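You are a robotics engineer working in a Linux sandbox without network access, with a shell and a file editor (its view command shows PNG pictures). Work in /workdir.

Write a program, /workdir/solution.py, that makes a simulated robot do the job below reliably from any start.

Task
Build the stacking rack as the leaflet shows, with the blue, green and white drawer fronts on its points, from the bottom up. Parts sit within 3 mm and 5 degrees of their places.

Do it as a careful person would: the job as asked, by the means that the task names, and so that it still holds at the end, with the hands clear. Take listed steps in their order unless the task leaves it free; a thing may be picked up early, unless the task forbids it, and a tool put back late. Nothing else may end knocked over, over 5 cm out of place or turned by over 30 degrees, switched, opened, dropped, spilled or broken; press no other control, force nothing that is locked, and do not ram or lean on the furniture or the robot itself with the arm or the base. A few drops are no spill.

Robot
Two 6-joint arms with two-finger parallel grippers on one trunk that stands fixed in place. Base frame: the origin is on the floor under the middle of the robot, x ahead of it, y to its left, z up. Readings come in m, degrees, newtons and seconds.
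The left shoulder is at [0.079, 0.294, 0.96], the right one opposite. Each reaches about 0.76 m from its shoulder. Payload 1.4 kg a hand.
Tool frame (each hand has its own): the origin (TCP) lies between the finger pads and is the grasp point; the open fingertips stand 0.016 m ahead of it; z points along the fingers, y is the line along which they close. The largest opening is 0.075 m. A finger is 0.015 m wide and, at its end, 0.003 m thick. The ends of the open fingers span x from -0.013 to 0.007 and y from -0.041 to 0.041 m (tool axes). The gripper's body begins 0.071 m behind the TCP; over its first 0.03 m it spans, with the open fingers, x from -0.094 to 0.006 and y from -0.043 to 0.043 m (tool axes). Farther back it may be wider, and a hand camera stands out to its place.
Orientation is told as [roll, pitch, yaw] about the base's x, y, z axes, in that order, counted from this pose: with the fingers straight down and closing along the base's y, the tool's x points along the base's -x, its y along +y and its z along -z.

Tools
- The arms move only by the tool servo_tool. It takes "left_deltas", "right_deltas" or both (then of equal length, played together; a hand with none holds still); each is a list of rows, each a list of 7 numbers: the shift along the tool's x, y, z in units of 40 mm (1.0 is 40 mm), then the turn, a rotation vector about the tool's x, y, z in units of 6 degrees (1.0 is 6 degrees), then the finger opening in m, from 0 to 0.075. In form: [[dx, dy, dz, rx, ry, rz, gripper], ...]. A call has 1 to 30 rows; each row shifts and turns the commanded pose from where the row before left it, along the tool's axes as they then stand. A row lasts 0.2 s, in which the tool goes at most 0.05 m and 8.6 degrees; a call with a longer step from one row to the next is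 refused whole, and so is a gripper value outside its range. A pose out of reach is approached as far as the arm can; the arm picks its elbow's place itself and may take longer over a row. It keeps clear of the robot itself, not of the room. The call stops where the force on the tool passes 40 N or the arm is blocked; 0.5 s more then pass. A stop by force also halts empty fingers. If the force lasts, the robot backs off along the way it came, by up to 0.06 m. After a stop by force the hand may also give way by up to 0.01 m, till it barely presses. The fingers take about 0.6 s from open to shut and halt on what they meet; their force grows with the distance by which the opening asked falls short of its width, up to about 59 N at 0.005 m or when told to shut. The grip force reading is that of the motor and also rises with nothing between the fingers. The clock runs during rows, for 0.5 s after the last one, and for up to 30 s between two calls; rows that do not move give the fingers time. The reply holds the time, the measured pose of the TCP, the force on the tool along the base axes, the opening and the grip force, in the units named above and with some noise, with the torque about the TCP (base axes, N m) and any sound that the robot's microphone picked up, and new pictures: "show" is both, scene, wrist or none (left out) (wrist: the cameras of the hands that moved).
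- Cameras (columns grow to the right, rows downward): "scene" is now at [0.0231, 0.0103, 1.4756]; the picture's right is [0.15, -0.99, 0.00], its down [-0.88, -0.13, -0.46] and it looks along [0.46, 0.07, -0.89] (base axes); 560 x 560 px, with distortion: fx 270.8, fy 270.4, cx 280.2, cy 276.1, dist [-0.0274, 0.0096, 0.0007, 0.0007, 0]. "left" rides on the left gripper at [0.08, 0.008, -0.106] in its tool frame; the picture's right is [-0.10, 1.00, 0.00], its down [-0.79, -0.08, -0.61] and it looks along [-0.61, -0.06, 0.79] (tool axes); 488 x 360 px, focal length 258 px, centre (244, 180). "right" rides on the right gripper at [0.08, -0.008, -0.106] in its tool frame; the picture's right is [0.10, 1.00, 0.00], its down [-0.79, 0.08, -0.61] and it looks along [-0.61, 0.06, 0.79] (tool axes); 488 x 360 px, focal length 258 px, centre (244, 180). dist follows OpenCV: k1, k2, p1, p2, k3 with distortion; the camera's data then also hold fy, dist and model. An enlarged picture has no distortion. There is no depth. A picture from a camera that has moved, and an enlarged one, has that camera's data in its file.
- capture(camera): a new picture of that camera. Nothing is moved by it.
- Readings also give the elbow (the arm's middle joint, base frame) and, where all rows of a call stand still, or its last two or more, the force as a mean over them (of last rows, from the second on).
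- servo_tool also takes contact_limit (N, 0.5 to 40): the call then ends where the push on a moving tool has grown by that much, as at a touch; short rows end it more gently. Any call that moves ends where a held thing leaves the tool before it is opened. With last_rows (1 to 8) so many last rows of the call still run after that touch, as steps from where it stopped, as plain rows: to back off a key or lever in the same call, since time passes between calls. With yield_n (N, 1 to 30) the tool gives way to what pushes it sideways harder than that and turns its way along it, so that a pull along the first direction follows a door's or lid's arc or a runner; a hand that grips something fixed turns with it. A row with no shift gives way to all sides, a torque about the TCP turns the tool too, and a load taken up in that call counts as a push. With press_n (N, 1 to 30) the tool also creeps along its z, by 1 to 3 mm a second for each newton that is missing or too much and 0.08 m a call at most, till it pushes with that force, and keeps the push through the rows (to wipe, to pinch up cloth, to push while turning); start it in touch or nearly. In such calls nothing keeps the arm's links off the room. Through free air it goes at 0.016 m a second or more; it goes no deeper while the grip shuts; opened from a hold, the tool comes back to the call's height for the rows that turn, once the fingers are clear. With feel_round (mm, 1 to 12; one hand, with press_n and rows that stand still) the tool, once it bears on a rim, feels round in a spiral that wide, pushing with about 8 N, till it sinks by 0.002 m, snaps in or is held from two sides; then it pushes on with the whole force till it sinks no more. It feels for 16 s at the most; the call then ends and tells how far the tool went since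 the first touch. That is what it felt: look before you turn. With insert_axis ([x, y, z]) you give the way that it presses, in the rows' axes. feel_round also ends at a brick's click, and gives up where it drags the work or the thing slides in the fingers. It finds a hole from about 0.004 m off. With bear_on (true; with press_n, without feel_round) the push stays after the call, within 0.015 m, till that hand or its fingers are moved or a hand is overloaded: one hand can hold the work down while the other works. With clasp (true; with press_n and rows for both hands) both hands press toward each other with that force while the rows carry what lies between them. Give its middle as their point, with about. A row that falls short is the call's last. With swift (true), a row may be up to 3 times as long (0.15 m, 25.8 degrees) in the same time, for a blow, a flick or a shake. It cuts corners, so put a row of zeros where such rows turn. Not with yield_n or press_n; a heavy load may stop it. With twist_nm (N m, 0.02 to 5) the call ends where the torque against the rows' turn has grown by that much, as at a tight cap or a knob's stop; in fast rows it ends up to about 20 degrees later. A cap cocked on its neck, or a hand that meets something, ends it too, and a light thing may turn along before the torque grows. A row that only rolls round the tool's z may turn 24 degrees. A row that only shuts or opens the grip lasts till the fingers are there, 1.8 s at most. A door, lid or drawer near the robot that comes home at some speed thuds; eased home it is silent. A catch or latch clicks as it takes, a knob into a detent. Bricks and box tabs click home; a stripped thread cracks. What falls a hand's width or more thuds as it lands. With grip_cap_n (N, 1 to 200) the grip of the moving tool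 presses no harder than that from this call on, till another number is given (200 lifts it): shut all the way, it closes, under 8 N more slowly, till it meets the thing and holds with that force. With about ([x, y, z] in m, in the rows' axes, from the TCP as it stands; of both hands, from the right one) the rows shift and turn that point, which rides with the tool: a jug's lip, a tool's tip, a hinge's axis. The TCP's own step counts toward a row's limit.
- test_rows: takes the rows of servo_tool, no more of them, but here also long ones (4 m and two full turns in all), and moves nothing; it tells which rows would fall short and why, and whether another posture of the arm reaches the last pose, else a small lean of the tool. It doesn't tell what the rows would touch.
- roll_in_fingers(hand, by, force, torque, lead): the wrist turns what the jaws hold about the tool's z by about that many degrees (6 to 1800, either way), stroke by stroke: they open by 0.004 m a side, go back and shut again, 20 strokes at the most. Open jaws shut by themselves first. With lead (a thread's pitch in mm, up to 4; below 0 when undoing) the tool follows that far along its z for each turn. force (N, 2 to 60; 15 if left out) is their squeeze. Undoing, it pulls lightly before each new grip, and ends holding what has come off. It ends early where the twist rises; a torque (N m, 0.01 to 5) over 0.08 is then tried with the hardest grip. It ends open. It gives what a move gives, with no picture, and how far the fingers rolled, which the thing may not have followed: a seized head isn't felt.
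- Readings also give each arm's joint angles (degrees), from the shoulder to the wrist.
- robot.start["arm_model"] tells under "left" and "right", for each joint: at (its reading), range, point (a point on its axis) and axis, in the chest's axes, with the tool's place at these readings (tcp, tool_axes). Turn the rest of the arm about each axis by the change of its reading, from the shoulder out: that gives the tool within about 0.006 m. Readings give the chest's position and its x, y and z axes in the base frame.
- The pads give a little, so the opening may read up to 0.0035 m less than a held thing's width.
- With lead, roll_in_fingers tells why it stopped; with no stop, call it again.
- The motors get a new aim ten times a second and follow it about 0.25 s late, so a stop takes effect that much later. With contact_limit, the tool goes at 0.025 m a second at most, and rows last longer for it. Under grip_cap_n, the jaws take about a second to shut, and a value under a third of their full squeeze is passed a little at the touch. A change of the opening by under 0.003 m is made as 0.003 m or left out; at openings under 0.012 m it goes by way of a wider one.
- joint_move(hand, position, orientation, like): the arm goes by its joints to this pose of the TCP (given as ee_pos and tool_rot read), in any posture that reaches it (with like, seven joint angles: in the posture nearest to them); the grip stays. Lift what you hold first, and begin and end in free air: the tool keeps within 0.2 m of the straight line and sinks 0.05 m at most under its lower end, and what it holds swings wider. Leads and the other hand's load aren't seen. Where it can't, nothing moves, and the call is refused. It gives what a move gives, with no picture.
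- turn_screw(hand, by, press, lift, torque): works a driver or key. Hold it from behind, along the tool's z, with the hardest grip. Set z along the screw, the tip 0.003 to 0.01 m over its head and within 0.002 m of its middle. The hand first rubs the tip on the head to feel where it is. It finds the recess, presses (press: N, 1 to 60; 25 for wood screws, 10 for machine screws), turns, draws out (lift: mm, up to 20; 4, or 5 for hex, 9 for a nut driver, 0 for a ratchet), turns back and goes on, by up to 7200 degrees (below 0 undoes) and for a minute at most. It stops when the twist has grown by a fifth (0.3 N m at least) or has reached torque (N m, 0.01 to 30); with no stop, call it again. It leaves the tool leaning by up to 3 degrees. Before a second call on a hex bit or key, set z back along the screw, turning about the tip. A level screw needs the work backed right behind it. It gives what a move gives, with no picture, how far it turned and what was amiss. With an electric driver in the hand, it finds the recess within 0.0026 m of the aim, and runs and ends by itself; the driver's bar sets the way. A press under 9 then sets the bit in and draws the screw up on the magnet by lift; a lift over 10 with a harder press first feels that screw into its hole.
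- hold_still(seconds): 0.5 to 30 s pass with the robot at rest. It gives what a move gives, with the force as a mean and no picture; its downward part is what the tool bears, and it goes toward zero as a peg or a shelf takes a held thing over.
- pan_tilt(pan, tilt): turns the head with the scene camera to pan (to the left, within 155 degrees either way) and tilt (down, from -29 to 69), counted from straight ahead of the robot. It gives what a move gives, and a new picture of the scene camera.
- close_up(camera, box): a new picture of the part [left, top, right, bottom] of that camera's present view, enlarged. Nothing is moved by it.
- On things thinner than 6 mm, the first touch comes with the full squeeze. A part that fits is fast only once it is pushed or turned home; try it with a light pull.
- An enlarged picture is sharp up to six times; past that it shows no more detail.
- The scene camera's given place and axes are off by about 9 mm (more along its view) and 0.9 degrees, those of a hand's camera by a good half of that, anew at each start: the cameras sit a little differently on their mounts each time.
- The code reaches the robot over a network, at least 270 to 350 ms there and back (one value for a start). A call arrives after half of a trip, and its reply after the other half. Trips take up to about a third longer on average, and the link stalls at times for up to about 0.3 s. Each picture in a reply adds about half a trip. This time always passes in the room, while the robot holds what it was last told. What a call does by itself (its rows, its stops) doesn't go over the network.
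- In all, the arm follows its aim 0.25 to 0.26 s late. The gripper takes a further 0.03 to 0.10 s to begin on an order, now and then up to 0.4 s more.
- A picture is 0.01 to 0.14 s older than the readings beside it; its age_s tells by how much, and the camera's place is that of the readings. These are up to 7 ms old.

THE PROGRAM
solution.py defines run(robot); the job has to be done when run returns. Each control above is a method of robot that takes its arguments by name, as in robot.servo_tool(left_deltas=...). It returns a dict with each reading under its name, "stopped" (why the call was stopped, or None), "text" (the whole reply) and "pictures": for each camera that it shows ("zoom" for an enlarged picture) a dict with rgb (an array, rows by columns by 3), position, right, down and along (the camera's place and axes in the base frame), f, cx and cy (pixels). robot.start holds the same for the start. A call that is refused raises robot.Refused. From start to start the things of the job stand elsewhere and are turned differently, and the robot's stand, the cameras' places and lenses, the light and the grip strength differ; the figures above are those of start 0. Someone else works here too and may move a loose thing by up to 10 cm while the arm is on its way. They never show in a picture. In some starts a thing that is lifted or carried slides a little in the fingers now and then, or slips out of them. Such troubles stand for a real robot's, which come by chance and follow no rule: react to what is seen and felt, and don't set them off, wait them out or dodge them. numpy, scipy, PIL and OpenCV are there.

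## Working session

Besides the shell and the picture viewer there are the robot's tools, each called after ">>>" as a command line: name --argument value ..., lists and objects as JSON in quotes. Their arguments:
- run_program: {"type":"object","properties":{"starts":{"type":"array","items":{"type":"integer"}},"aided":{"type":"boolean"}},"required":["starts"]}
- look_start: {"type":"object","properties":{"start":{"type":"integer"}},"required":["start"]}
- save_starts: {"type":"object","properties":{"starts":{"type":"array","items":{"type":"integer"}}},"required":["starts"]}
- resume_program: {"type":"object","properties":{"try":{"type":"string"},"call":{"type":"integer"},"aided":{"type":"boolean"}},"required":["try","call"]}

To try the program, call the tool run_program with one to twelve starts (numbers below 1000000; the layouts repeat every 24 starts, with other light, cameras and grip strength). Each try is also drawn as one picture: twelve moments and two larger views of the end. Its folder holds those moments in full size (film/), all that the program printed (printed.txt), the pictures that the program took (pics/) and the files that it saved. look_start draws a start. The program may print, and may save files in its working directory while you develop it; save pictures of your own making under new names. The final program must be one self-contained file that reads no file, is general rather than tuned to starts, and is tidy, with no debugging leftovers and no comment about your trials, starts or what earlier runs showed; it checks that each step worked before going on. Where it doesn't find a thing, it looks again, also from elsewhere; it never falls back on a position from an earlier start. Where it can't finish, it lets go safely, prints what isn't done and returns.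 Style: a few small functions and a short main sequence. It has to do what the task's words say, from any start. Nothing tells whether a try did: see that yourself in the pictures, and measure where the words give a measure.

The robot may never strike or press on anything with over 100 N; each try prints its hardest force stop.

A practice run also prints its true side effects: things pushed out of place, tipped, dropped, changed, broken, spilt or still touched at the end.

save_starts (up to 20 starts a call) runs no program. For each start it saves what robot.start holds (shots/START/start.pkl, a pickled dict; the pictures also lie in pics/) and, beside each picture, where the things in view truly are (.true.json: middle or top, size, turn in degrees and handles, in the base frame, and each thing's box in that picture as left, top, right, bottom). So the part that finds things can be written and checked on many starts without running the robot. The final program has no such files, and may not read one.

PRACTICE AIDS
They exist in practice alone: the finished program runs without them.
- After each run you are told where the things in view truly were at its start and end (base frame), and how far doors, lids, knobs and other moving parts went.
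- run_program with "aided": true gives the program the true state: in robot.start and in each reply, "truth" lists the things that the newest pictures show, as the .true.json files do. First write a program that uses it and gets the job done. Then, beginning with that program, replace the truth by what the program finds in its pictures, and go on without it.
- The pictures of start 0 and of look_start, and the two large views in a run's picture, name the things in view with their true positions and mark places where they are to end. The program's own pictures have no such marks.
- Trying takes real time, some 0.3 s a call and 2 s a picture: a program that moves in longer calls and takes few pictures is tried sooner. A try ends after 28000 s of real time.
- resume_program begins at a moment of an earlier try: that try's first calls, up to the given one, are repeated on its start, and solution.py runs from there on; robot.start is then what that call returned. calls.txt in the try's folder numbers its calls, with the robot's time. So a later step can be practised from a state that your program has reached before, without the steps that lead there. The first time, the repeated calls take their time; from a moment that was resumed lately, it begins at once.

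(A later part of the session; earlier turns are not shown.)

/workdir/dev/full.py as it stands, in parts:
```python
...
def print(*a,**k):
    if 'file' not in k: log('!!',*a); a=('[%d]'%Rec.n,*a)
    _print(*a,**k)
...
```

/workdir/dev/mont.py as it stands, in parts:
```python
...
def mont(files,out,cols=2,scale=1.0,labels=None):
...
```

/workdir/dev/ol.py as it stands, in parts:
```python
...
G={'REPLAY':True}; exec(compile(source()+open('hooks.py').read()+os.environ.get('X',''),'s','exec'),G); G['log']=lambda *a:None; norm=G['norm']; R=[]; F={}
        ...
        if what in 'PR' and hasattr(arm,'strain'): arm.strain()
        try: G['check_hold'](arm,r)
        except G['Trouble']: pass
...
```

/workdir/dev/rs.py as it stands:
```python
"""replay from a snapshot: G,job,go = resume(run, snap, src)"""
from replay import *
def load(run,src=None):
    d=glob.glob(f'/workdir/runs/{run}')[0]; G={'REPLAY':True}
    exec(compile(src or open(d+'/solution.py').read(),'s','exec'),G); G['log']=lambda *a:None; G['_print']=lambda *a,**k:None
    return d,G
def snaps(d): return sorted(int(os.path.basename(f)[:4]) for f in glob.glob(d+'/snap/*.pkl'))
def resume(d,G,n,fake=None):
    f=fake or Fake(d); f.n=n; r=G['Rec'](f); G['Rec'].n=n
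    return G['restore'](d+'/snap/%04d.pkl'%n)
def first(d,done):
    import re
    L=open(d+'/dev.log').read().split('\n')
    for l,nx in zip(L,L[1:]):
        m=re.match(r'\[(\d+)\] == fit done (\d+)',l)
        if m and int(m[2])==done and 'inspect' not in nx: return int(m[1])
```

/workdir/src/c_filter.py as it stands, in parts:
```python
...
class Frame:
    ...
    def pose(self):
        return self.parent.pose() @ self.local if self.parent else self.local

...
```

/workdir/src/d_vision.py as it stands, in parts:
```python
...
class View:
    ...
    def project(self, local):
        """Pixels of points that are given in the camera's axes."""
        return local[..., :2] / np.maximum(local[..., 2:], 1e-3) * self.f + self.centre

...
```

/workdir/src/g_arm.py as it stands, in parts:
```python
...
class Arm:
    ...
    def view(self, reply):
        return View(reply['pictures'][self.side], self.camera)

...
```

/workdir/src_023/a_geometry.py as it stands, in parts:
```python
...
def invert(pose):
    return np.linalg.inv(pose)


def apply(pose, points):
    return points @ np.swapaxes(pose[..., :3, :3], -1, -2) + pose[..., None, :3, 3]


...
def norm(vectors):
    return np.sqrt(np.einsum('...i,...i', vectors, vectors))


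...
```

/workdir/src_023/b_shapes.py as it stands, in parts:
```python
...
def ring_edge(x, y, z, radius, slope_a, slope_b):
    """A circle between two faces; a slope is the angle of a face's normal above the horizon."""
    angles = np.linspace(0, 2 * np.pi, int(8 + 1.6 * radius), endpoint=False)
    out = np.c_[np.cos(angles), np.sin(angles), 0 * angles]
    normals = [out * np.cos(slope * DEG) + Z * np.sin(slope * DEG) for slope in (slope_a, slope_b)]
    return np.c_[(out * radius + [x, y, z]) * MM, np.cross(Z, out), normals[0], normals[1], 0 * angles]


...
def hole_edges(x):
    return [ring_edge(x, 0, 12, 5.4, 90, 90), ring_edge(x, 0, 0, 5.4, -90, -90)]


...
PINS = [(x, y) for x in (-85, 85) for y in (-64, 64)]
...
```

```bash
cd /workdir/dev; python3 - <<'E'
import pickle,numpy as np,collections
np.set_printoptions(precision=1,suppress=True,linewidth=200)
R=pickle.load(open('/tmp/ol_flex.pkl','rb')); C={}
for r in R:
    if r[0] not in C:
        c=[];fh=open('/workdir/runs/%s/calls.pkl'%r[0],'rb')
        try:
            while 1: c.append(pickle.load(fh))
        except EOFError: pass
        C={r[0]:c}
    T=C[r[0]][r[1]][2].get('truth') or []
    t=[o for o in T if 'tie' in o['name'] and o['centre'][2]>.9]
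    if t and r[3] in 'PRH': print(r[0][-3:],r[1],r[3],len(T),r[5],t[0]['centre'],{k:v for k,v in t[0].items() if k not in('name','centre')})
print(len(T),T[0])
E
```

```text
16 {'name': 'rack base', 'centre': [0.497, 0.274, 0.764], 'size': [0.23, 0.176, 0.048], 'yaw': -139.0, 'tilt': 0, 'foot_top_z': [0.74, 0.788]}
```

```bash
cd /workdir/dev; export OMP_NUM_THREADS=1; cat > hole.py <<'E'
import cv2
_ch=check_hold; IMS=[]; WANT=eval(__import__('os').environ['WANT'])
def check_hold(arm,reply,target=None):
    try: _ch(arm,reply,target)
    finally:
        if CUR[0] in WANT:
            v=arm.view(reply); w=arm.world; eye=invert(v.camera.pose()); sc=6
            h=min(apply(arm.held.pose(),np.array([[.085,0,.006],[-.085,0,.006]])),key=lambda p:norm(p-v.camera.pose()[:3,3]))
            c=v.project(apply(eye,h[None]))[0].astype(int); x0,y0=c[0]-28,max(c[1]-30,0)
            im=cv2.resize(np.clip(v.rgb[y0:y0+56,x0:x0+56]*1.7,0,255).astype(np.uint8),None,fx=sc,fy=sc,interpolation=cv2.INTER_CUBIC)
            def dots(T,e,col):
                for p in (v.project(apply(eye@T,e[:,:3]))-[x0,y0]+.5)*sc: cv2.circle(im,tuple(map(int,p)),2,col,-1)
            for x,y in PINS: dots(w.base.pose(),ring_edge(x,y,196,3.3,90,90),(0,255,255)); dots(w.base.pose(),ring_edge(x,y,194.3,5,90,90),(0,0,255))
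            for x in(-85,85): dots(arm.held.pose(),hole_edges(x)[0],(0,255,0)); dots(arm.held.pose(),hole_edges(x)[1],(255,255,0))
            IMS.append((CUR[0],im))
CUR=[0]
E
python3 - <<'E'
s=open('ol.py').read()
s=s.replace("        try: G['check_hold'](arm,r)","        G.get('CUR',[0])[0]=n\n        try: G['check_hold'](arm,r)")
s+="if G.get('IMS'): mont([i for _,i in G['IMS']],'/workdir/v/a.png',6,1,[n for n,_ in G['IMS']])\n"
open('ol.py','w').write(s)
E
WANT="(623,624,629,630,640,641,646,647,654,655,660,661,708,709,729,730,774,775)" X="$(cat hole.py)" python3 ol.py tmp '021_start154*_tie.pkl' | tail -2
```

```text
tie home 1 mean [ 2.44 -1.12  8.3   0.28 -0.77  1.3  -0.24] sd [0. 0. 0. 0. 0. 0. 0.] z range 8.3 8.3
tie on top 14 mean [-0.15  0.87 14.06  0.36 -0.92 -2.09 -0.32] sd [1.6  1.04 0.38 0.18 0.12 1.5  1.19] z range 13.3 14.7
```

View /workdir/v/a.png

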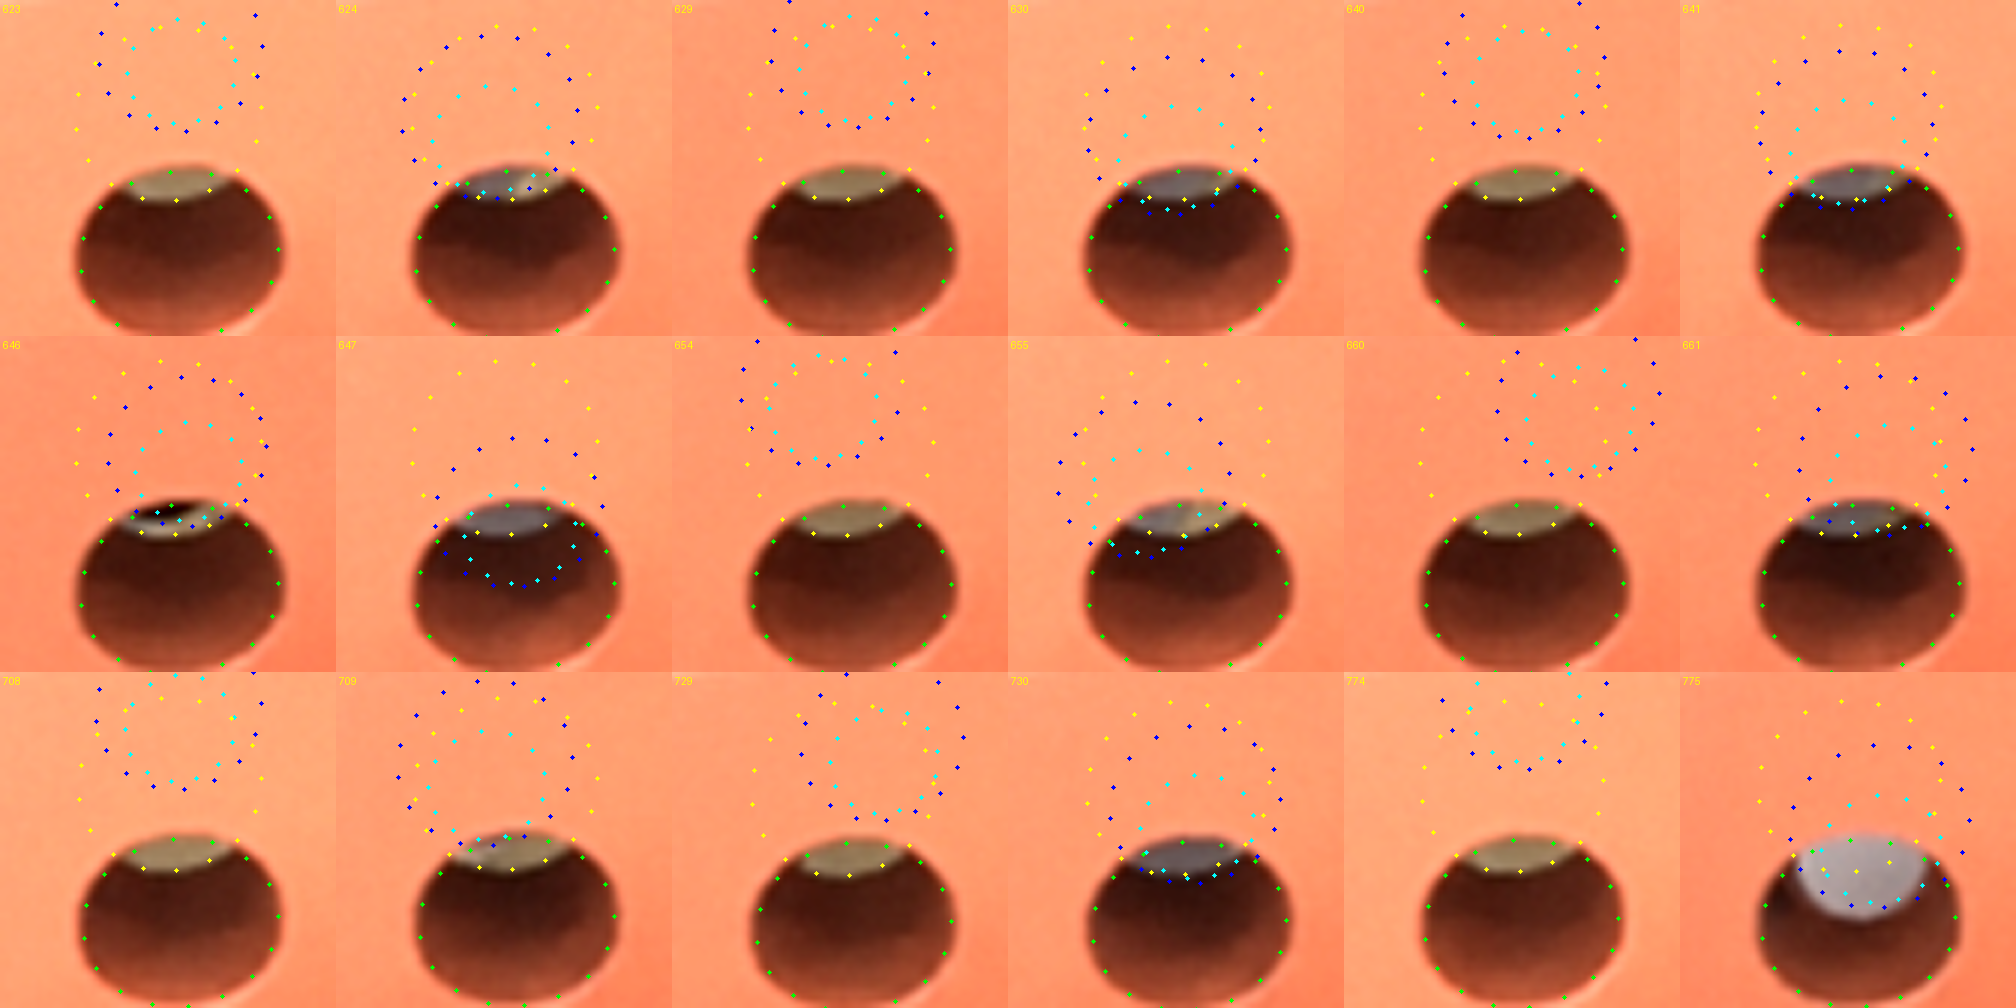

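```bash
cd /workdir; ls; wc -l src/*.py; cat src/g_arm.py
```

```text
dev
lay
pics
runs
shots
solution.py
src
src_017
src_019
src_021
src_023
start0
v
   141 src/a_geometry.py
   101 src/b_shapes.py
   146 src/c_filter.py
   127 src/d_vision.py
   115 src/e_world.py
   173 src/f_survey.py
   255 src/g_arm.py
   251 src/h_plan.py
   243 src/i_hands.py
   465 src/j_job.py
  2017 total


# ---------------------------------------------------------------- the arms

STIFFNESS = np.array([80, 80, 80, 10, 10, 10.0])            # N m a radian
BEARING = np.array([0.25, 0.25, 1.0])                       # N, the part of a push that the readings miss
SHAKE = np.outer([0.8, -0.62, 0.46, -0.32, 0.2, -0.1, 0], [1, 0, 0, 0, 1, 1]) * DEG  # frees joints from friction
LEANS = np.arange(-40, 20) * DEG
STRAIGHT = 15 * DEG                                         # with a straighter elbow the arm is unsteady
CRUISE = 0.11                                               # over the table; clears a standing post
WEIGHTS = {'front': 2.6, 'post': 0.6, 'rail': 0.25, 'tie': 0.3, 'base': 0.0}  # N


def ball_row(a, b, radius):
    """Balls that fill the space between two centres (mm)."""
    count = 1 + int(np.ceil(norm(np.subtract(b, a)) / (1.4 * radius)))
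    return np.c_[np.linspace(a, b, count), np.full(count, radius)] * MM


FINGER = np.concatenate([ball_row((6.5 - r, r, z), (back + r, r, z), r) for z, back, r in (
    (14.3, -6.5, 1.7), (10.5, -10, 2.2), (5.5, -14, 2.9), (-1, -19, 3.7), (-9, -26, 4.9), (-19, -36, 6.5),
    (-32, -52, 9.5), (-50, -92, 14))])
HAND = np.concatenate([*(ball_row((-6, y, -77), (-85, y, -77), 14) for y in (-33, -11, 11, 33)),
                       ball_row((-44, 0, -110), (-44, 0, -175), 30), ball_row((-85, -15, -97), (-85, 15, -97), 15),
                       ball_row((-5, 0, -122), (65, 0, -122), 9), ball_row((86, -8, -122), (86, 8, -122), 15)])
LINKS = {2: ball_row((0, 0, 0), (0, 0, 252), 38),
         3: np.r_[ball_row((-45, 0, 74), (-80, 0, 74), 32), ball_row((-45, 0, 30), (-45, 0, 30), 35)]}


def place_balls(poses, balls):
    centres = apply(poses, balls[:, :3])
    return np.concatenate([centres, np.broadcast_to(balls[:, 3:], centres.shape[:-1] + (1,))], -1)


def hand_balls(opening):
    finger = FINGER + [0, opening / 2, 0, 0]
    return np.r_[finger, finger * [1, -1, 1, 1], HAND]


class Arm:
    """One arm: where its tool truly is, and how to bring it somewhere.

    Joint angles are those of the readings; poses are true ones.
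    """

    def __init__(self, robot, world, side):
        self.robot, self.world, self.side, self.held = robot, world, side, None
        belief, start = world.belief, robot.start
        self.linkage = Linkage(start['arm_model'][side], np.array(start['chest position']))
        self.root = Frame(belief, None, np.eye(4), spread(2, 2, 2, 0.1, 0.1, 0.1))
        self.offset, self.drift = Angles(belief, np.eye(6) * (2.5 * DEG) ** 2), Angles(belief, DRIFT)
        self.flex, self.aim = Angles(belief, 0 * DRIFT), self.reading(start)
        self.q, self.width = self.linkage.inverse(self.aim), start[side + '_grip_width']
        self.opening, self.lag = self.width, np.zeros(6)
        mount = invert(self.aim) @ camera_pose(start['pictures'][side])
        self.camera = Frame(belief, self, mount, spread(4, 4, 5, 0.7, 0.7, 0.7))
        self.home = np.array([90 if side == 'left' else -90, 0, 80, 80, 0, 0]) * DEG

    def reading(self, reply):
        pose = shift(*reply[self.side + '_ee_pos'])
        pose[:3, :3] = Rotation.from_euler('xyz', reply[self.side + '_tool_rot'], degrees=True).as_matrix()
        return pose @ turn(1, np.pi)

    def true(self, q):
        return q + self.offset.value + self.drift.value + self.flex.value

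    def pose(self, q=None):
        return self.root.pose() @ self.linkage.forward(self.true(self.q if q is None else q))

    def level_axes(self):
        """Ahead, aside and up for the hand, as columns."""
        aside = unit(self.pose()[:3, 1] * (X + Y))
        return np.c_[np.cross(aside, Z), aside, Z]

    def jacobian(self):
        out = self.root.jacobian()
        screws = adjoint(self.root.pose()) @ self.linkage.screws(self.true(self.q))
        out[:, self.offset.slot] = out[:, self.drift.slot] = out[:, self.flex.slot] = screws
        return out

    def joints(self, poses):
        return self.linkage.inverse(invert(self.root.pose()) @ poses) - self.offset.value - self.drift.value

    def room(self, q):
        """The angle that is left to the nearest joint limit, or to a nearly straight elbow."""
        straight = np.minimum(q, self.true(q))[..., 2] - self.linkage.bend - STRAIGHT
        return np.minimum(np.minimum(q - self.linkage.low, self.linkage.high - q).min(-1), straight)

    def allowed(self, q):
        """The nearest joint angles that may be asked for."""
        lack = np.maximum(self.linkage.bend + STRAIGHT - DEG - q[..., 2:3], 0)
        return np.clip(q + lack * [0, -0.5, 1, -0.5, 0, 0], self.linkage.low + 1.5 * DEG, self.linkage.high - 1.5 * DEG)

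    def nearest(self, poses):
        """Joint angles for poses in free air; to reach them, the tool leans about its TCP as little as will do."""
        x, y, z = np.moveaxis(poses[..., None, :3, 3], -1, 0)
        pivots = shift(x, y, z) @ turn(2, np.arctan2(y - self.linkage.hub[1], x - self.linkage.hub[0]))
        q = self.joints(pivots @ turn(1, LEANS) @ invert(pivots) @ poses[..., None, :, :])
        best = (np.abs(LEANS) + 8 * np.maximum(4 * DEG - self.room(q), 0)).argmin(-1)
        return self.allowed(np.take_along_axis(q, best[..., None, None], -2)[..., 0, :])

    def balls(self, q, opening, load=NO_BALLS):
        """The space that the arm takes up, with a load that is given in the tool's axes."""
        frames = [self.root.pose() @ frame for frame in self.linkage.frames(self.true(q))]
        return np.concatenate([place_balls(frames[-1], np.r_[hand_balls(opening), load]),
                               *(place_balls(frames[link], balls) for link, balls in LINKS.items())], -2)

    def space(self, q, opening):
        """The arm's balls, each with a margin that grows with its distance from the fingers."""
        balls = self.balls(q, opening)
        far = norm(balls[..., :3] - self.pose(q)[..., None, :3, 3])
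        balls[..., 3] += np.clip(0.06 * far - 2 * MM, 0, 0.012)
        return balls

    def bends(self, q, point):
        """How far each joint gives under a force at the point, for each of the force's three parts."""
        return self.linkage.screws(self.true(q)).T @ np.r_[np.eye(3), np.cross(point, np.eye(3)).T] / STIFFNESS[:, None]

    def droop(self, q):
        """How far the held part's weight bends each joint."""
        if not self.held:
            return np.zeros(6)
        return self.bends(q, (self.pose(q) @ self.held.local)[:3, 3])[:, 2] * WEIGHTS[self.held.kind]

    def strain(self):
        """Allows, until the next move, for the flex that the readings miss while the held part bears on something."""
        for end in self.held.ends(self.held.pose()):
            bends = self.bends(self.q, end) * BEARING
            self.world.belief.loosen(self.flex, bends @ bends.T)

    def lead(self, q):
        """Where to aim so that the tool, with its lag and load, comes to rest at those joint angles."""
        pose = self.linkage.forward(self.allowed(q) + self.droop(q))
        pose = upright(pose) @ from_step(self.lag) @ invert(upright(pose)) @ pose
        return self.linkage.forward(self.allowed(self.linkage.inverse(pose)))

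    def learn(self, goal, share, most):
        """Adds a share of the tool's miss to the lag, up to the most in shift and in turn."""
        miss = np.r_[(goal - self.pose())[:3, 3], to_step(goal @ invert(self.pose()))[3:]]
        self.lag = np.clip(self.lag + share * miss, -np.repeat(most, 3), np.repeat(most, 3))

    def drive(self, path, opening=None, rest=1, show=False):
        """Follows joint angles row by row. Gives the reply."""
        if any(self.room(q) < -30 * DEG for q in path):
            raise Trouble(f'the way leads out of the {self.side} arm\'s reach')
        self.opening = np.clip(self.opening if opening is None else opening, 0, 0.075)
        rows = []
        for aim in map(self.lead, path):
            while norm(to_step(invert(self.aim) @ aim)) > 1e-6:
                step = to_step(invert(self.aim) @ aim)
                step /= np.ceil(max(norm(step[:3]) / 0.048, norm(step[3:]) / (8.3 * DEG)))
                rows.append([*(step[:3] / 0.04), *(step[3:] / (6 * DEG)), self.opening])
                self.aim = self.aim @ from_step(step)
        rows += [[0, 0, 0, 0, 0, 0, self.opening]] * max(rest, not rows)
        for first in range(0, len(rows), 30):
            deltas = {self.side + '_deltas': np.array(rows[first:first + 30], float).tolist()}
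            reply = self.robot.servo_tool(**deltas, show='wrist' if show and first + 30 >= len(rows) else 'none')
            self.sense(reply)
            if reply['stopped'] or 'out of reach' in reply['text']:
                self.regain(reply)
                raise Trouble(f"the {self.side} arm fell short: {reply['stopped'] or 'out of reach'}")
        self.world.brush(place_balls(self.pose(), hand_balls(self.width)))
        return reply

    def sense(self, reply):
        q = self.linkage.inverse(self.reading(reply))
        keep = np.exp(-np.abs(q - self.q).max() / (30 * DEG) - 0.01)
        self.drift.value, self.flex.value = keep * self.drift.value, np.zeros(6)
        self.world.belief.loosen(self.flex, 0, 0.0)
        self.world.belief.loosen(self.drift, (1 - keep ** 2) * DRIFT, keep)
        self.q, self.width = q, reply[self.side + '_grip_width']

    def regain(self, reply):
        """After a stop the robot's aim is unknown, so it is set to where the tool stands."""
        self.aim = self.reading(reply)
        with contextlib.suppress(self.robot.Refused):
            self.sense(self.robot.joint_move(hand=self.side, position=reply[self.side + '_ee_pos'],
                                             orientation=reply[self.side + '_tool_rot'],
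                                             like=reply[self.side + '_joint angles']))

    def sweep(self, a, b, step=0.035):
        """Joint angles that lead evenly from one posture to another."""
        poses = self.linkage.forward(np.linspace(a, b, 6))
        steps = np.array([to_step(invert(one) @ other) for one, other in zip(poses, poses[1:])])
        count = int(np.ceil(5 * max(norm(steps[:, :3]).max(), 0.3 * norm(steps[:, 3:]).max(), 1e-6) / step))
        return np.linspace(a, b, count + 1)[1:]

    def route(self, goal, opening):
        """A path to the goal's joint angles that keeps clear of everything."""
        solids, load = self.world.solids(self.held), NO_BALLS
        if self.held:
            load = apply(self.held.local, self.held.shape.edges[::3, :3])
            load = np.c_[load, np.full(len(load), MM)]
        ends = self.pose(np.array([self.q, goal]))[:, :3, 3]

        @functools.cache
        def tightest(a, b):
            path = self.sweep(a, b, 0.015)
            away = norm(self.pose(path)[:, None, :3, 3] - ends).min(1)
            gaps = self.world.clearance(self.balls(path, opening, load), solids).min(1)
            return gaps[gaps < 0.35 * away - 2 * MM].min(initial=np.inf)

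        def stations(q):
            out = turn(2, q[0])[:3, 0]
            moves = np.array([up * Z - back * out for up in (0, 0.03, 0.06, 0.1, 0.15, 0.21) for back in (0, 0.06, 0.14)])
            found = np.r_[[q], self.nearest(shift(*moves[1:].T) @ self.pose(q))]
            balls = self.balls(found, opening, load)
            low = np.maximum(self.world.table.pose()[2, 3] + CRUISE - (balls[..., 2] - balls[..., 3]).min(1), 0)
            brink = np.maximum(0.08 - self.world.inland[cells(self.pose(found)[:, :3, 3])], 0) * bool(self.held)
            return zip(norm(moves) + 5 * low * (norm(ends[0, :2] - ends[1, :2]) > 0.06) + 2 * brink, found)

        pairs = sorted(itertools.product(stations(self.q), stations(goal)), key=lambda pair: pair[0][0] + pair[1][0])
        for gap, ((_, a), (_, b)) in itertools.product((0.022, 0.01, 0.003, -0.003), pairs):
            if all(tightest(tuple(one), tuple(other)) > gap for one, other in ((self.q, a), (b, goal), (a, b))):
                return np.concatenate([self.sweep(self.q, a), self.sweep(a, b), self.sweep(b, goal)])
        raise Trouble(f'the {self.side} arm has no clear path')

    def travel(self, goal, opening=None):
        self.drive(self.route(goal, max(self.width, opening or 0)), opening)

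    def hover(self, goal, learning):
        """Comes down on the goal from just above it, and learns by how much the tool lags."""
        down = self.allowed(self.joints(shift(z=np.linspace(8 * MM, 0, len(SHAKE))) @ goal))
        reply = self.drive(np.r_[self.sweep(self.q, down[0], 0.025), down + SHAKE], show=True)
        self.learn(goal, learning, (15 * MM, 3 * DEG))
        return reply

    def plumb(self, goal, start, end, step, show=False):
        """Moves upright between two heights over the goal, and at the end no longer bears what it holds."""
        heights = np.linspace(start, end, 2 + int(abs(end - start) / step))[1:]
        path = self.joints(shift(z=heights) @ goal)
        return self.drive(np.r_[path, path[-1] - np.outer([0.5, 1], self.droop(path[-1]))], show=show)

    def rise(self, height):
        """Goes straight up, slowly at first, as far as the joints allow."""
        heights = np.r_[3, 6, 10, 15, 21, 28, np.arange(40, 200, 15)] * MM
        self.drive(self.nearest(shift(z=heights[heights <= height + MM]) @ self.pose()))

    def grip(self, opening):
        self.drive([], opening, rest=3)

    def picture(self):
        """A reply with a picture that is taken once the arm is at rest."""
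        return self.drive([], show=True)

    def fingers(self):
        """The balls of the hand that can be in its camera's view."""
        return place_balls(self.pose(), hand_balls(self.width)[:2 * len(FINGER) + 24])

    def view(self, reply):
        return View(reply['pictures'][self.side], self.camera)

    def look(self, reply, doubts=(), limit=0.5):
        """Brings the world up to date with the hand camera's picture in the reply."""
        return self.world.observe(self.view(reply), self.fingers(), doubts, limit)
```

```bash
cd /workdir; cat src/h_plan.py
```

```text
# ---------------------------------------------------------------- grips

GAPE = 14 * MM      # how much wider than a part the fingers open
TIGHT = 2.5         # the cost of a grip that may well fail
ASIDE = 4.0         # the cost of having to put a part aside; an easy grip costs about 0.3


class Grips:
    """Ways to hold a kind of part, as tool poses in its axes.

    A grip may come in askew, from its entry pose; the jaws then swing the part square.
    A blind grip will not do for seating the part, since the camera would not see the pins.
    """

    def __init__(self, kind, symmetry, rows):
        self.shape, self.turns = SHAPES[kind], turn(2, np.arange(symmetry) * 2 * np.pi / symmetry)
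        own = Solids([(self.shape, np.eye(4))])
        rows = [row for row in rows if (own.distance(apply(row[0], HAND[:, :3]), 0.05) > HAND[:, 3] + 5 * MM).all()]
        self.poses, self.swings, self.widths, self.spans, self.costs, self.blind = map(np.array, zip(*rows))
        self.entries = self.swings[:, -1] @ self.poses


def grip_row(x, y, floor, heading, pitch, width, cost=0.0, by_tip=False, skew=0, back=0, blind=False):
    """A grip at (x, y) with the fingertips at the floor's height, or drawn back from there along the fingers.

    With by_tip the fingertips are at (x, y), and not the TCP.
    """
    tool = turn(1, np.pi - pitch * DEG)
    tips = apply(tool, np.array([[6.5, 0, 16], [-5, 0, 16], [0, 0, 16]]))
    lead = by_tip * tips[0 if pitch > 15 else 2, 0]
    pose = shift(x * MM, y * MM, (floor - tips[:, 2].min()) * MM) @ turn(2, heading * DEG) @ shift(-lead * MM) @ tool
    swing = shift(x * MM) @ turn(2, np.linspace(0, skew, 4) * DEG) @ shift(-x * MM)
    span = width / np.cos(skew * DEG) + 30 * abs(np.tan(skew * DEG))
    cost += 0.6 * ((pitch - 15) / 40) ** 2 + abs(skew) / 30
    return pose @ shift(z=-back * MM), swing, width * MM, span * MM, cost, blind


PITCHES = (-40, -25, -10, 0, 10, 18, 26, 34, 42, 48, 54)
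GRIPS = {
    'base': Grips('base', 2, [grip_row(x, y, 24, heading, pitch, 10) for x, y in PINS[:2]
                              for heading in range(0, 360, 20) for pitch in (0, 15, 30, 42, 50)]),
    'rail': Grips('rail', 2, [*(grip_row(x, 0, 3, 0, pitch, 26, (x / 50) ** 2, True)
                                for x in (-68, -45, -20, 0, 20, 45) for pitch in PITCHES),
                              *(grip_row(x, 0, 3, 0, pitch, 26, (x / 50) ** 2, True, skew)
                                for x in (-58, -30, 0) for pitch in PITCHES[5:-1] for skew in (-35, -20, 20, 35))]),
    'tie': Grips('tie', 2, [grip_row(x, 0, 6.5, 0, pitch, 25, ((x + 32) / 25) ** 2 + (pitch / 45) ** 2, True,
                                     blind=x > -20 or pitch < 10)
                            for x in (-70, -45, -32, -12, 12) for pitch in PITCHES]),
    'post': Grips('post', 24, [*(grip_row(0, 0, 35, 0, pitch, 22) for pitch in PITCHES),
                               *(grip_row(0, 0, 35, 0, pitch, 22, 1.5, back=11) for pitch in (-42, -36, 54, 60)),
                               *(grip_row(0, 0, 30, 0, pitch, 22, 3, back=9, blind=True) for pitch in (75, 90, 105))]),
    'front': Grips('front', 2, [grip_row(0, 0, 22, heading, pitch, 22, abs(np.cos(heading * DEG)) ** 0.5 * (pitch / 32) ** 2)
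                                for heading in range(0, 180, 15) for pitch in PITCHES[2:]]),
}
RAKES = Grips('tie', 2, [grip_row(-72, 0, 3, 0, pitch, 25, 0, True) for pitch in PITCHES[5:]])
PRESSES = Grips('tie', 2, [grip_row(x, 0, 12, heading, pitch, 0, abs(x) / 30, True)
                           for x in (0, -20) for heading in range(0, 180, 30) for pitch in PITCHES[3:-1]])
PUSHES = Grips('tie', 1, [grip_row(0, 0, 17, heading, pitch, 0, 0, True)
                          for heading in range(0, 360, 30) for pitch in PITCHES[3:-1]])


class Scene:
    """What has to be kept clear of: fixed things, and parts that can be put aside at a cost."""

    def __init__(self, world, fixed, movable=()):
        self.world, self.placed, self.fixed = world, fixed, Solids(fixed)
        self.movable = {part: Solids([part.placed()]) for part in movable}

    def gaps(self, balls):
        return {part: solids.distance(balls[..., :3], 0.07) - balls[..., 3] for part, solids in self.movable.items()}

    def blockers(self, balls):
        return [part for part, gaps in self.gaps(balls).items() if gaps.min() <= 0]

    def arm_cost(self, balls):
        """A cost for each set of balls that grows as things come near; infinite if a fixed thing is in the way."""
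        def nearness(gaps):
            cost = 12 * (balls[..., 3] * np.clip(1 - gaps / (16 * MM), 0, 1) ** 3).sum(-1)
            return np.where(gaps.min(-1) > 0, np.minimum(cost, ASIDE - 1), np.inf)

        return (nearness(self.world.clearance(balls, self.fixed))
                + sum(np.minimum(nearness(gaps), ASIDE) for gaps in self.gaps(balls).values()))

    def ground_cost(self, balls):
        """The same for a part that slides over the table."""
        edge = np.minimum(self.world.inland[cells(balls)], self.world.leeway[cells(balls)])
        free = (np.minimum(edge, self.fixed.distance(balls[..., :3], 0.07)) > balls[..., 3]).all(-1)
        return np.where(free, 0, np.inf) + sum(ASIDE * (gaps.min(-1) <= 0) for gaps in self.gaps(balls).values())


def ground(shape, poses, margin):
    """Balls that cover the ground under a run of poses."""
    balls = place_balls(poses, shape.ground + [0, 0, 0, margin])
    return balls.reshape(balls.shape[:-3] + (-1, 4))


def posture_cost(arm, tools, rise):
    """Joint angles for the tool poses, and a cost that grows near the limits, there or the rise higher."""
    q = arm.joints(tools)
    room = np.minimum(arm.room(q), arm.room(arm.joints(shift(z=rise) @ tools)) + 2 * DEG)
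    return q, np.where(room > 4 * DEG, 2 * np.exp(-np.abs(room) / (6 * DEG)), np.inf)


def grip_costs(arms, grips, pose, scene=None, taking=False, useful=None, rise=0.02, gape=GAPE):
    """How awkward each arm, turn of the part and grip is at the pose; infinite where it can't be."""
    poses = pose[..., None, :, :] @ grips.turns
    costs = np.full(pose.shape[:-2] + (len(arms), len(grips.turns), len(grips.poses)), np.inf)
    for i, arm in enumerate(arms):
        chosen = np.flatnonzero(np.isfinite(grips.costs if useful is None else useful[i]))
        tools = poses[..., None, :, :] @ (grips.entries if taking else grips.poses)[chosen]
        q, cost = posture_cost(arm, tools, rise)
        openings = (grips.spans if taking else grips.widths)[chosen] + gape
        for opening in np.unique(openings) if scene else ():
            these = np.isfinite(cost) & (openings == opening)
            if these.any():
                cost[these] += scene.arm_cost(arm.space(q[these], opening))
        costs[..., i, :, :][..., chosen] = cost + taking * grips.costs[chosen]
    askew = grips.spans > grips.widths
    if scene and taking and askew.any():
        costs[..., askew] += scene.ground_cost(ground(grips.shape, poses[:, None, None] @ grips.swings[askew, 1:], 5 * MM))
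    return costs


def cheapest(costs):
    return np.unravel_index(np.argmin(costs), costs.shape)


# ---------------------------------------------------------------- the leaflet

class Descent:
    """How a part is lowered onto a seat (mm).

    It is lined up above the seat to within a tolerance, let go at the drop's height after a push beyond it,
    and has arrived if it is lower than a limit and nearer than the slack.
    """

    def __init__(self, above, tolerance, push, limit, slack=9.0, drop=0, sight=30, gape=GAPE, pinned=False):
        self.above, self.tolerance, self.push, self.limit = above * MM, tolerance * MM, push * MM, limit * MM
        self.slack, self.drop, self.gape, self.pinned = slack * MM, drop * MM, gape, pinned
        self.rise, self.sight = self.above - self.drop + 8 * MM, self.above + sight * MM


DESCENTS = {'rail': Descent(34, 1.4, 2.5, 22, pinned=True), 'post': Descent(22, 1.4, 2.5, 10, pinned=True),
            'tie': Descent(22, 1.2, 2, 13.5, drop=13, sight=10, gape=-5 * MM, pinned=True), 'front': Descent(7, 1.3, 2, 4, slack=2),
            'table': Descent(18, 4, 4, 8, slack=14), 'hook': Descent(12, 2, 2.5, 3)}


class Step:
    """One part's seat in the base's axes, and the part that is in it."""

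    def __init__(self, name, x, y, z, heading=0):
        self.name, self.kind = name, name.split()[-1]
        self.seat, self.descent = shift(x * MM, y * MM, z * MM) @ turn(2, heading * DEG), DESCENTS[self.kind]
        self.part, self.tries, self.presses = None, 0, 0

    def done(self):
        return bool(self.part and self.part.step is self)

    def offset(self):
        return norm((invert(self.seat) @ self.part.local)[:3, 3])

    def sits(self):
        """Whether its part is measured to be in the seat; the demand is eased with each try."""
        leeway = 2 + self.tries if self.descent.pinned else min(1.5 + 0.3 * self.tries, 2.7)
        return self.done() and self.offset() < leeway * MM


def leaflet():
    """The steps in the leaflet's order, in groups whose own order is free.

    A front is also in the group after it, since the fingers may shift it then.
    """
    groups = []
    for name, z in zip(FRONTS, (20, 94, 168)):
        front = Step(name, 0, 0, z + 22)
        groups += [[Step('rail', x, 0, z, 90) for x in (-85, 85)], [front],
                   [front, *(Step('post', x, y, z + 12) for x, y in PINS)]]
    groups[-1][1:] = [Step('tie', 0, y, 180) for y in (-64, 64)]
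    return groups


# ---------------------------------------------------------------- plans

class Hold:
    """One arm and one grip: the cheapest in a table of costs by arm, turn of the part and grip."""

    def __init__(self, arms, grips, costs):
        self.side, twist, self.row = cheapest(costs)
        self.arm, self.grips, self.cost = arms[self.side], grips, costs.min()
        self.turn, self.width, self.span = grips.turns[twist], grips.widths[self.row], grips.spans[self.row]
        self.pose, self.entry = self.turn @ grips.poses[self.row], self.turn @ grips.entries[self.row]

    def only(self, costs):
        """The table with nothing left in it but this arm and grip."""
        kept = np.full_like(costs, np.inf)
        kept[self.side, :, self.row] = costs[self.side, :, self.row]
        return kept

    def space(self, poses, gape=GAPE):
        """What the arm takes up when it holds the part at the poses."""
        return self.arm.space(self.arm.joints(poses @ self.pose), self.width + gape).reshape(-1, 4)

    def entry_space(self, pose):
        """What the arm and the swinging part take up as the part is gripped."""
        swing = ground(self.grips.shape, pose @ self.turn @ self.grips.swings[self.row, 1:], 5 * MM)
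        return np.r_[self.arm.space(self.arm.joints(pose @ self.entry), self.span + GAPE),
                     swing if self.span > self.width else NO_BALLS]


# A way to rake a rail. With a use, the tie first has to be laid so that it can be taken for that.
Pull = collections.namedtuple('Pull', 'cost rail point heading way tie hold space use', defaults=[None] * 8)


def free_spots(world, shape, rest, solids, avoid, random):
    """Poses on the table that are clear of the solids and of the balls to avoid, and the gap around each."""
    x, y, heading = random.uniform((0.2, -0.7, 0), (0.7, 0.95, 2 * np.pi), (int(3000 * len(shape.ground) ** 0.7), 3)).T
    spots = world.table.pose() @ shift(x, y) @ turn(2, heading) @ rest
    balls = place_balls(spots, shape.ground)
    edge = np.minimum(world.inland[cells(balls)], world.leeway[cells(balls)]) - 10 * MM
    gaps = (np.minimum(edge, solids.distance(balls[..., :3], 0.07)) - balls[..., 3]).min(1)
    top = world.table.pose()[2, 3] + shape.edges[:, 2].max()
    for ball in avoid[avoid[:, 2] - avoid[:, 3] < top + 10 * MM]:
        near = np.flatnonzero((gaps > 0) & (norm(spots[:, :2, 3] - ball[:2]) < 0.2))
        across = np.maximum(norm(balls[near, :, :2] - ball[:2]) - balls[near, :, 3], 0).min(1)
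        gaps[near] = np.minimum(gaps[near], np.hypot(across, max(ball[2] - top, 0)) - ball[3] + 4 * MM)
    kept = np.flatnonzero(gaps > 12 * MM)[:500]
    return spots[kept], gaps[kept]


def trail(pose, point, ways, slowness):
    """Poses through which a part swings into line as it is pulled along each way by one of its points."""
    ways = ways[..., None, :] * np.linspace(0, 1, 9)[:, None]
    first = bearing(-pose[:3, :2] @ point) - bearing(-ways[..., -1:, :])
    lag = np.tan(first / 2)
    angles = 2 * (np.arctan(lag * np.exp(-norm(ways) / slowness)) - np.arctan(lag))
    return shift(ways[..., 0], ways[..., 1]) @ pose @ shift(*point) @ turn(2, angles) @ shift(*-point)


def toppling(part):
    """Poses for fingertips that push a rail or tie off its side and onto its bottom."""
    pose = part.pose()
    middle = pose @ shift(z=6 * MM)
    place = upright(middle) @ turn(2, bearing(-pose[:, 2])) @ shift(z=-13 * MM)
    return place @ shift(np.linspace(-28, 35, 10) * MM)


def hook_pose(rail, point, heading):
    """A tie's pose, sloping down along the heading, with its far hole on the rail's point."""
    return upright(rail @ shift(*point, 16 * MM)) @ turn(2, heading) @ turn(1, 10 * DEG) @ shift(-85 * MM)
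```

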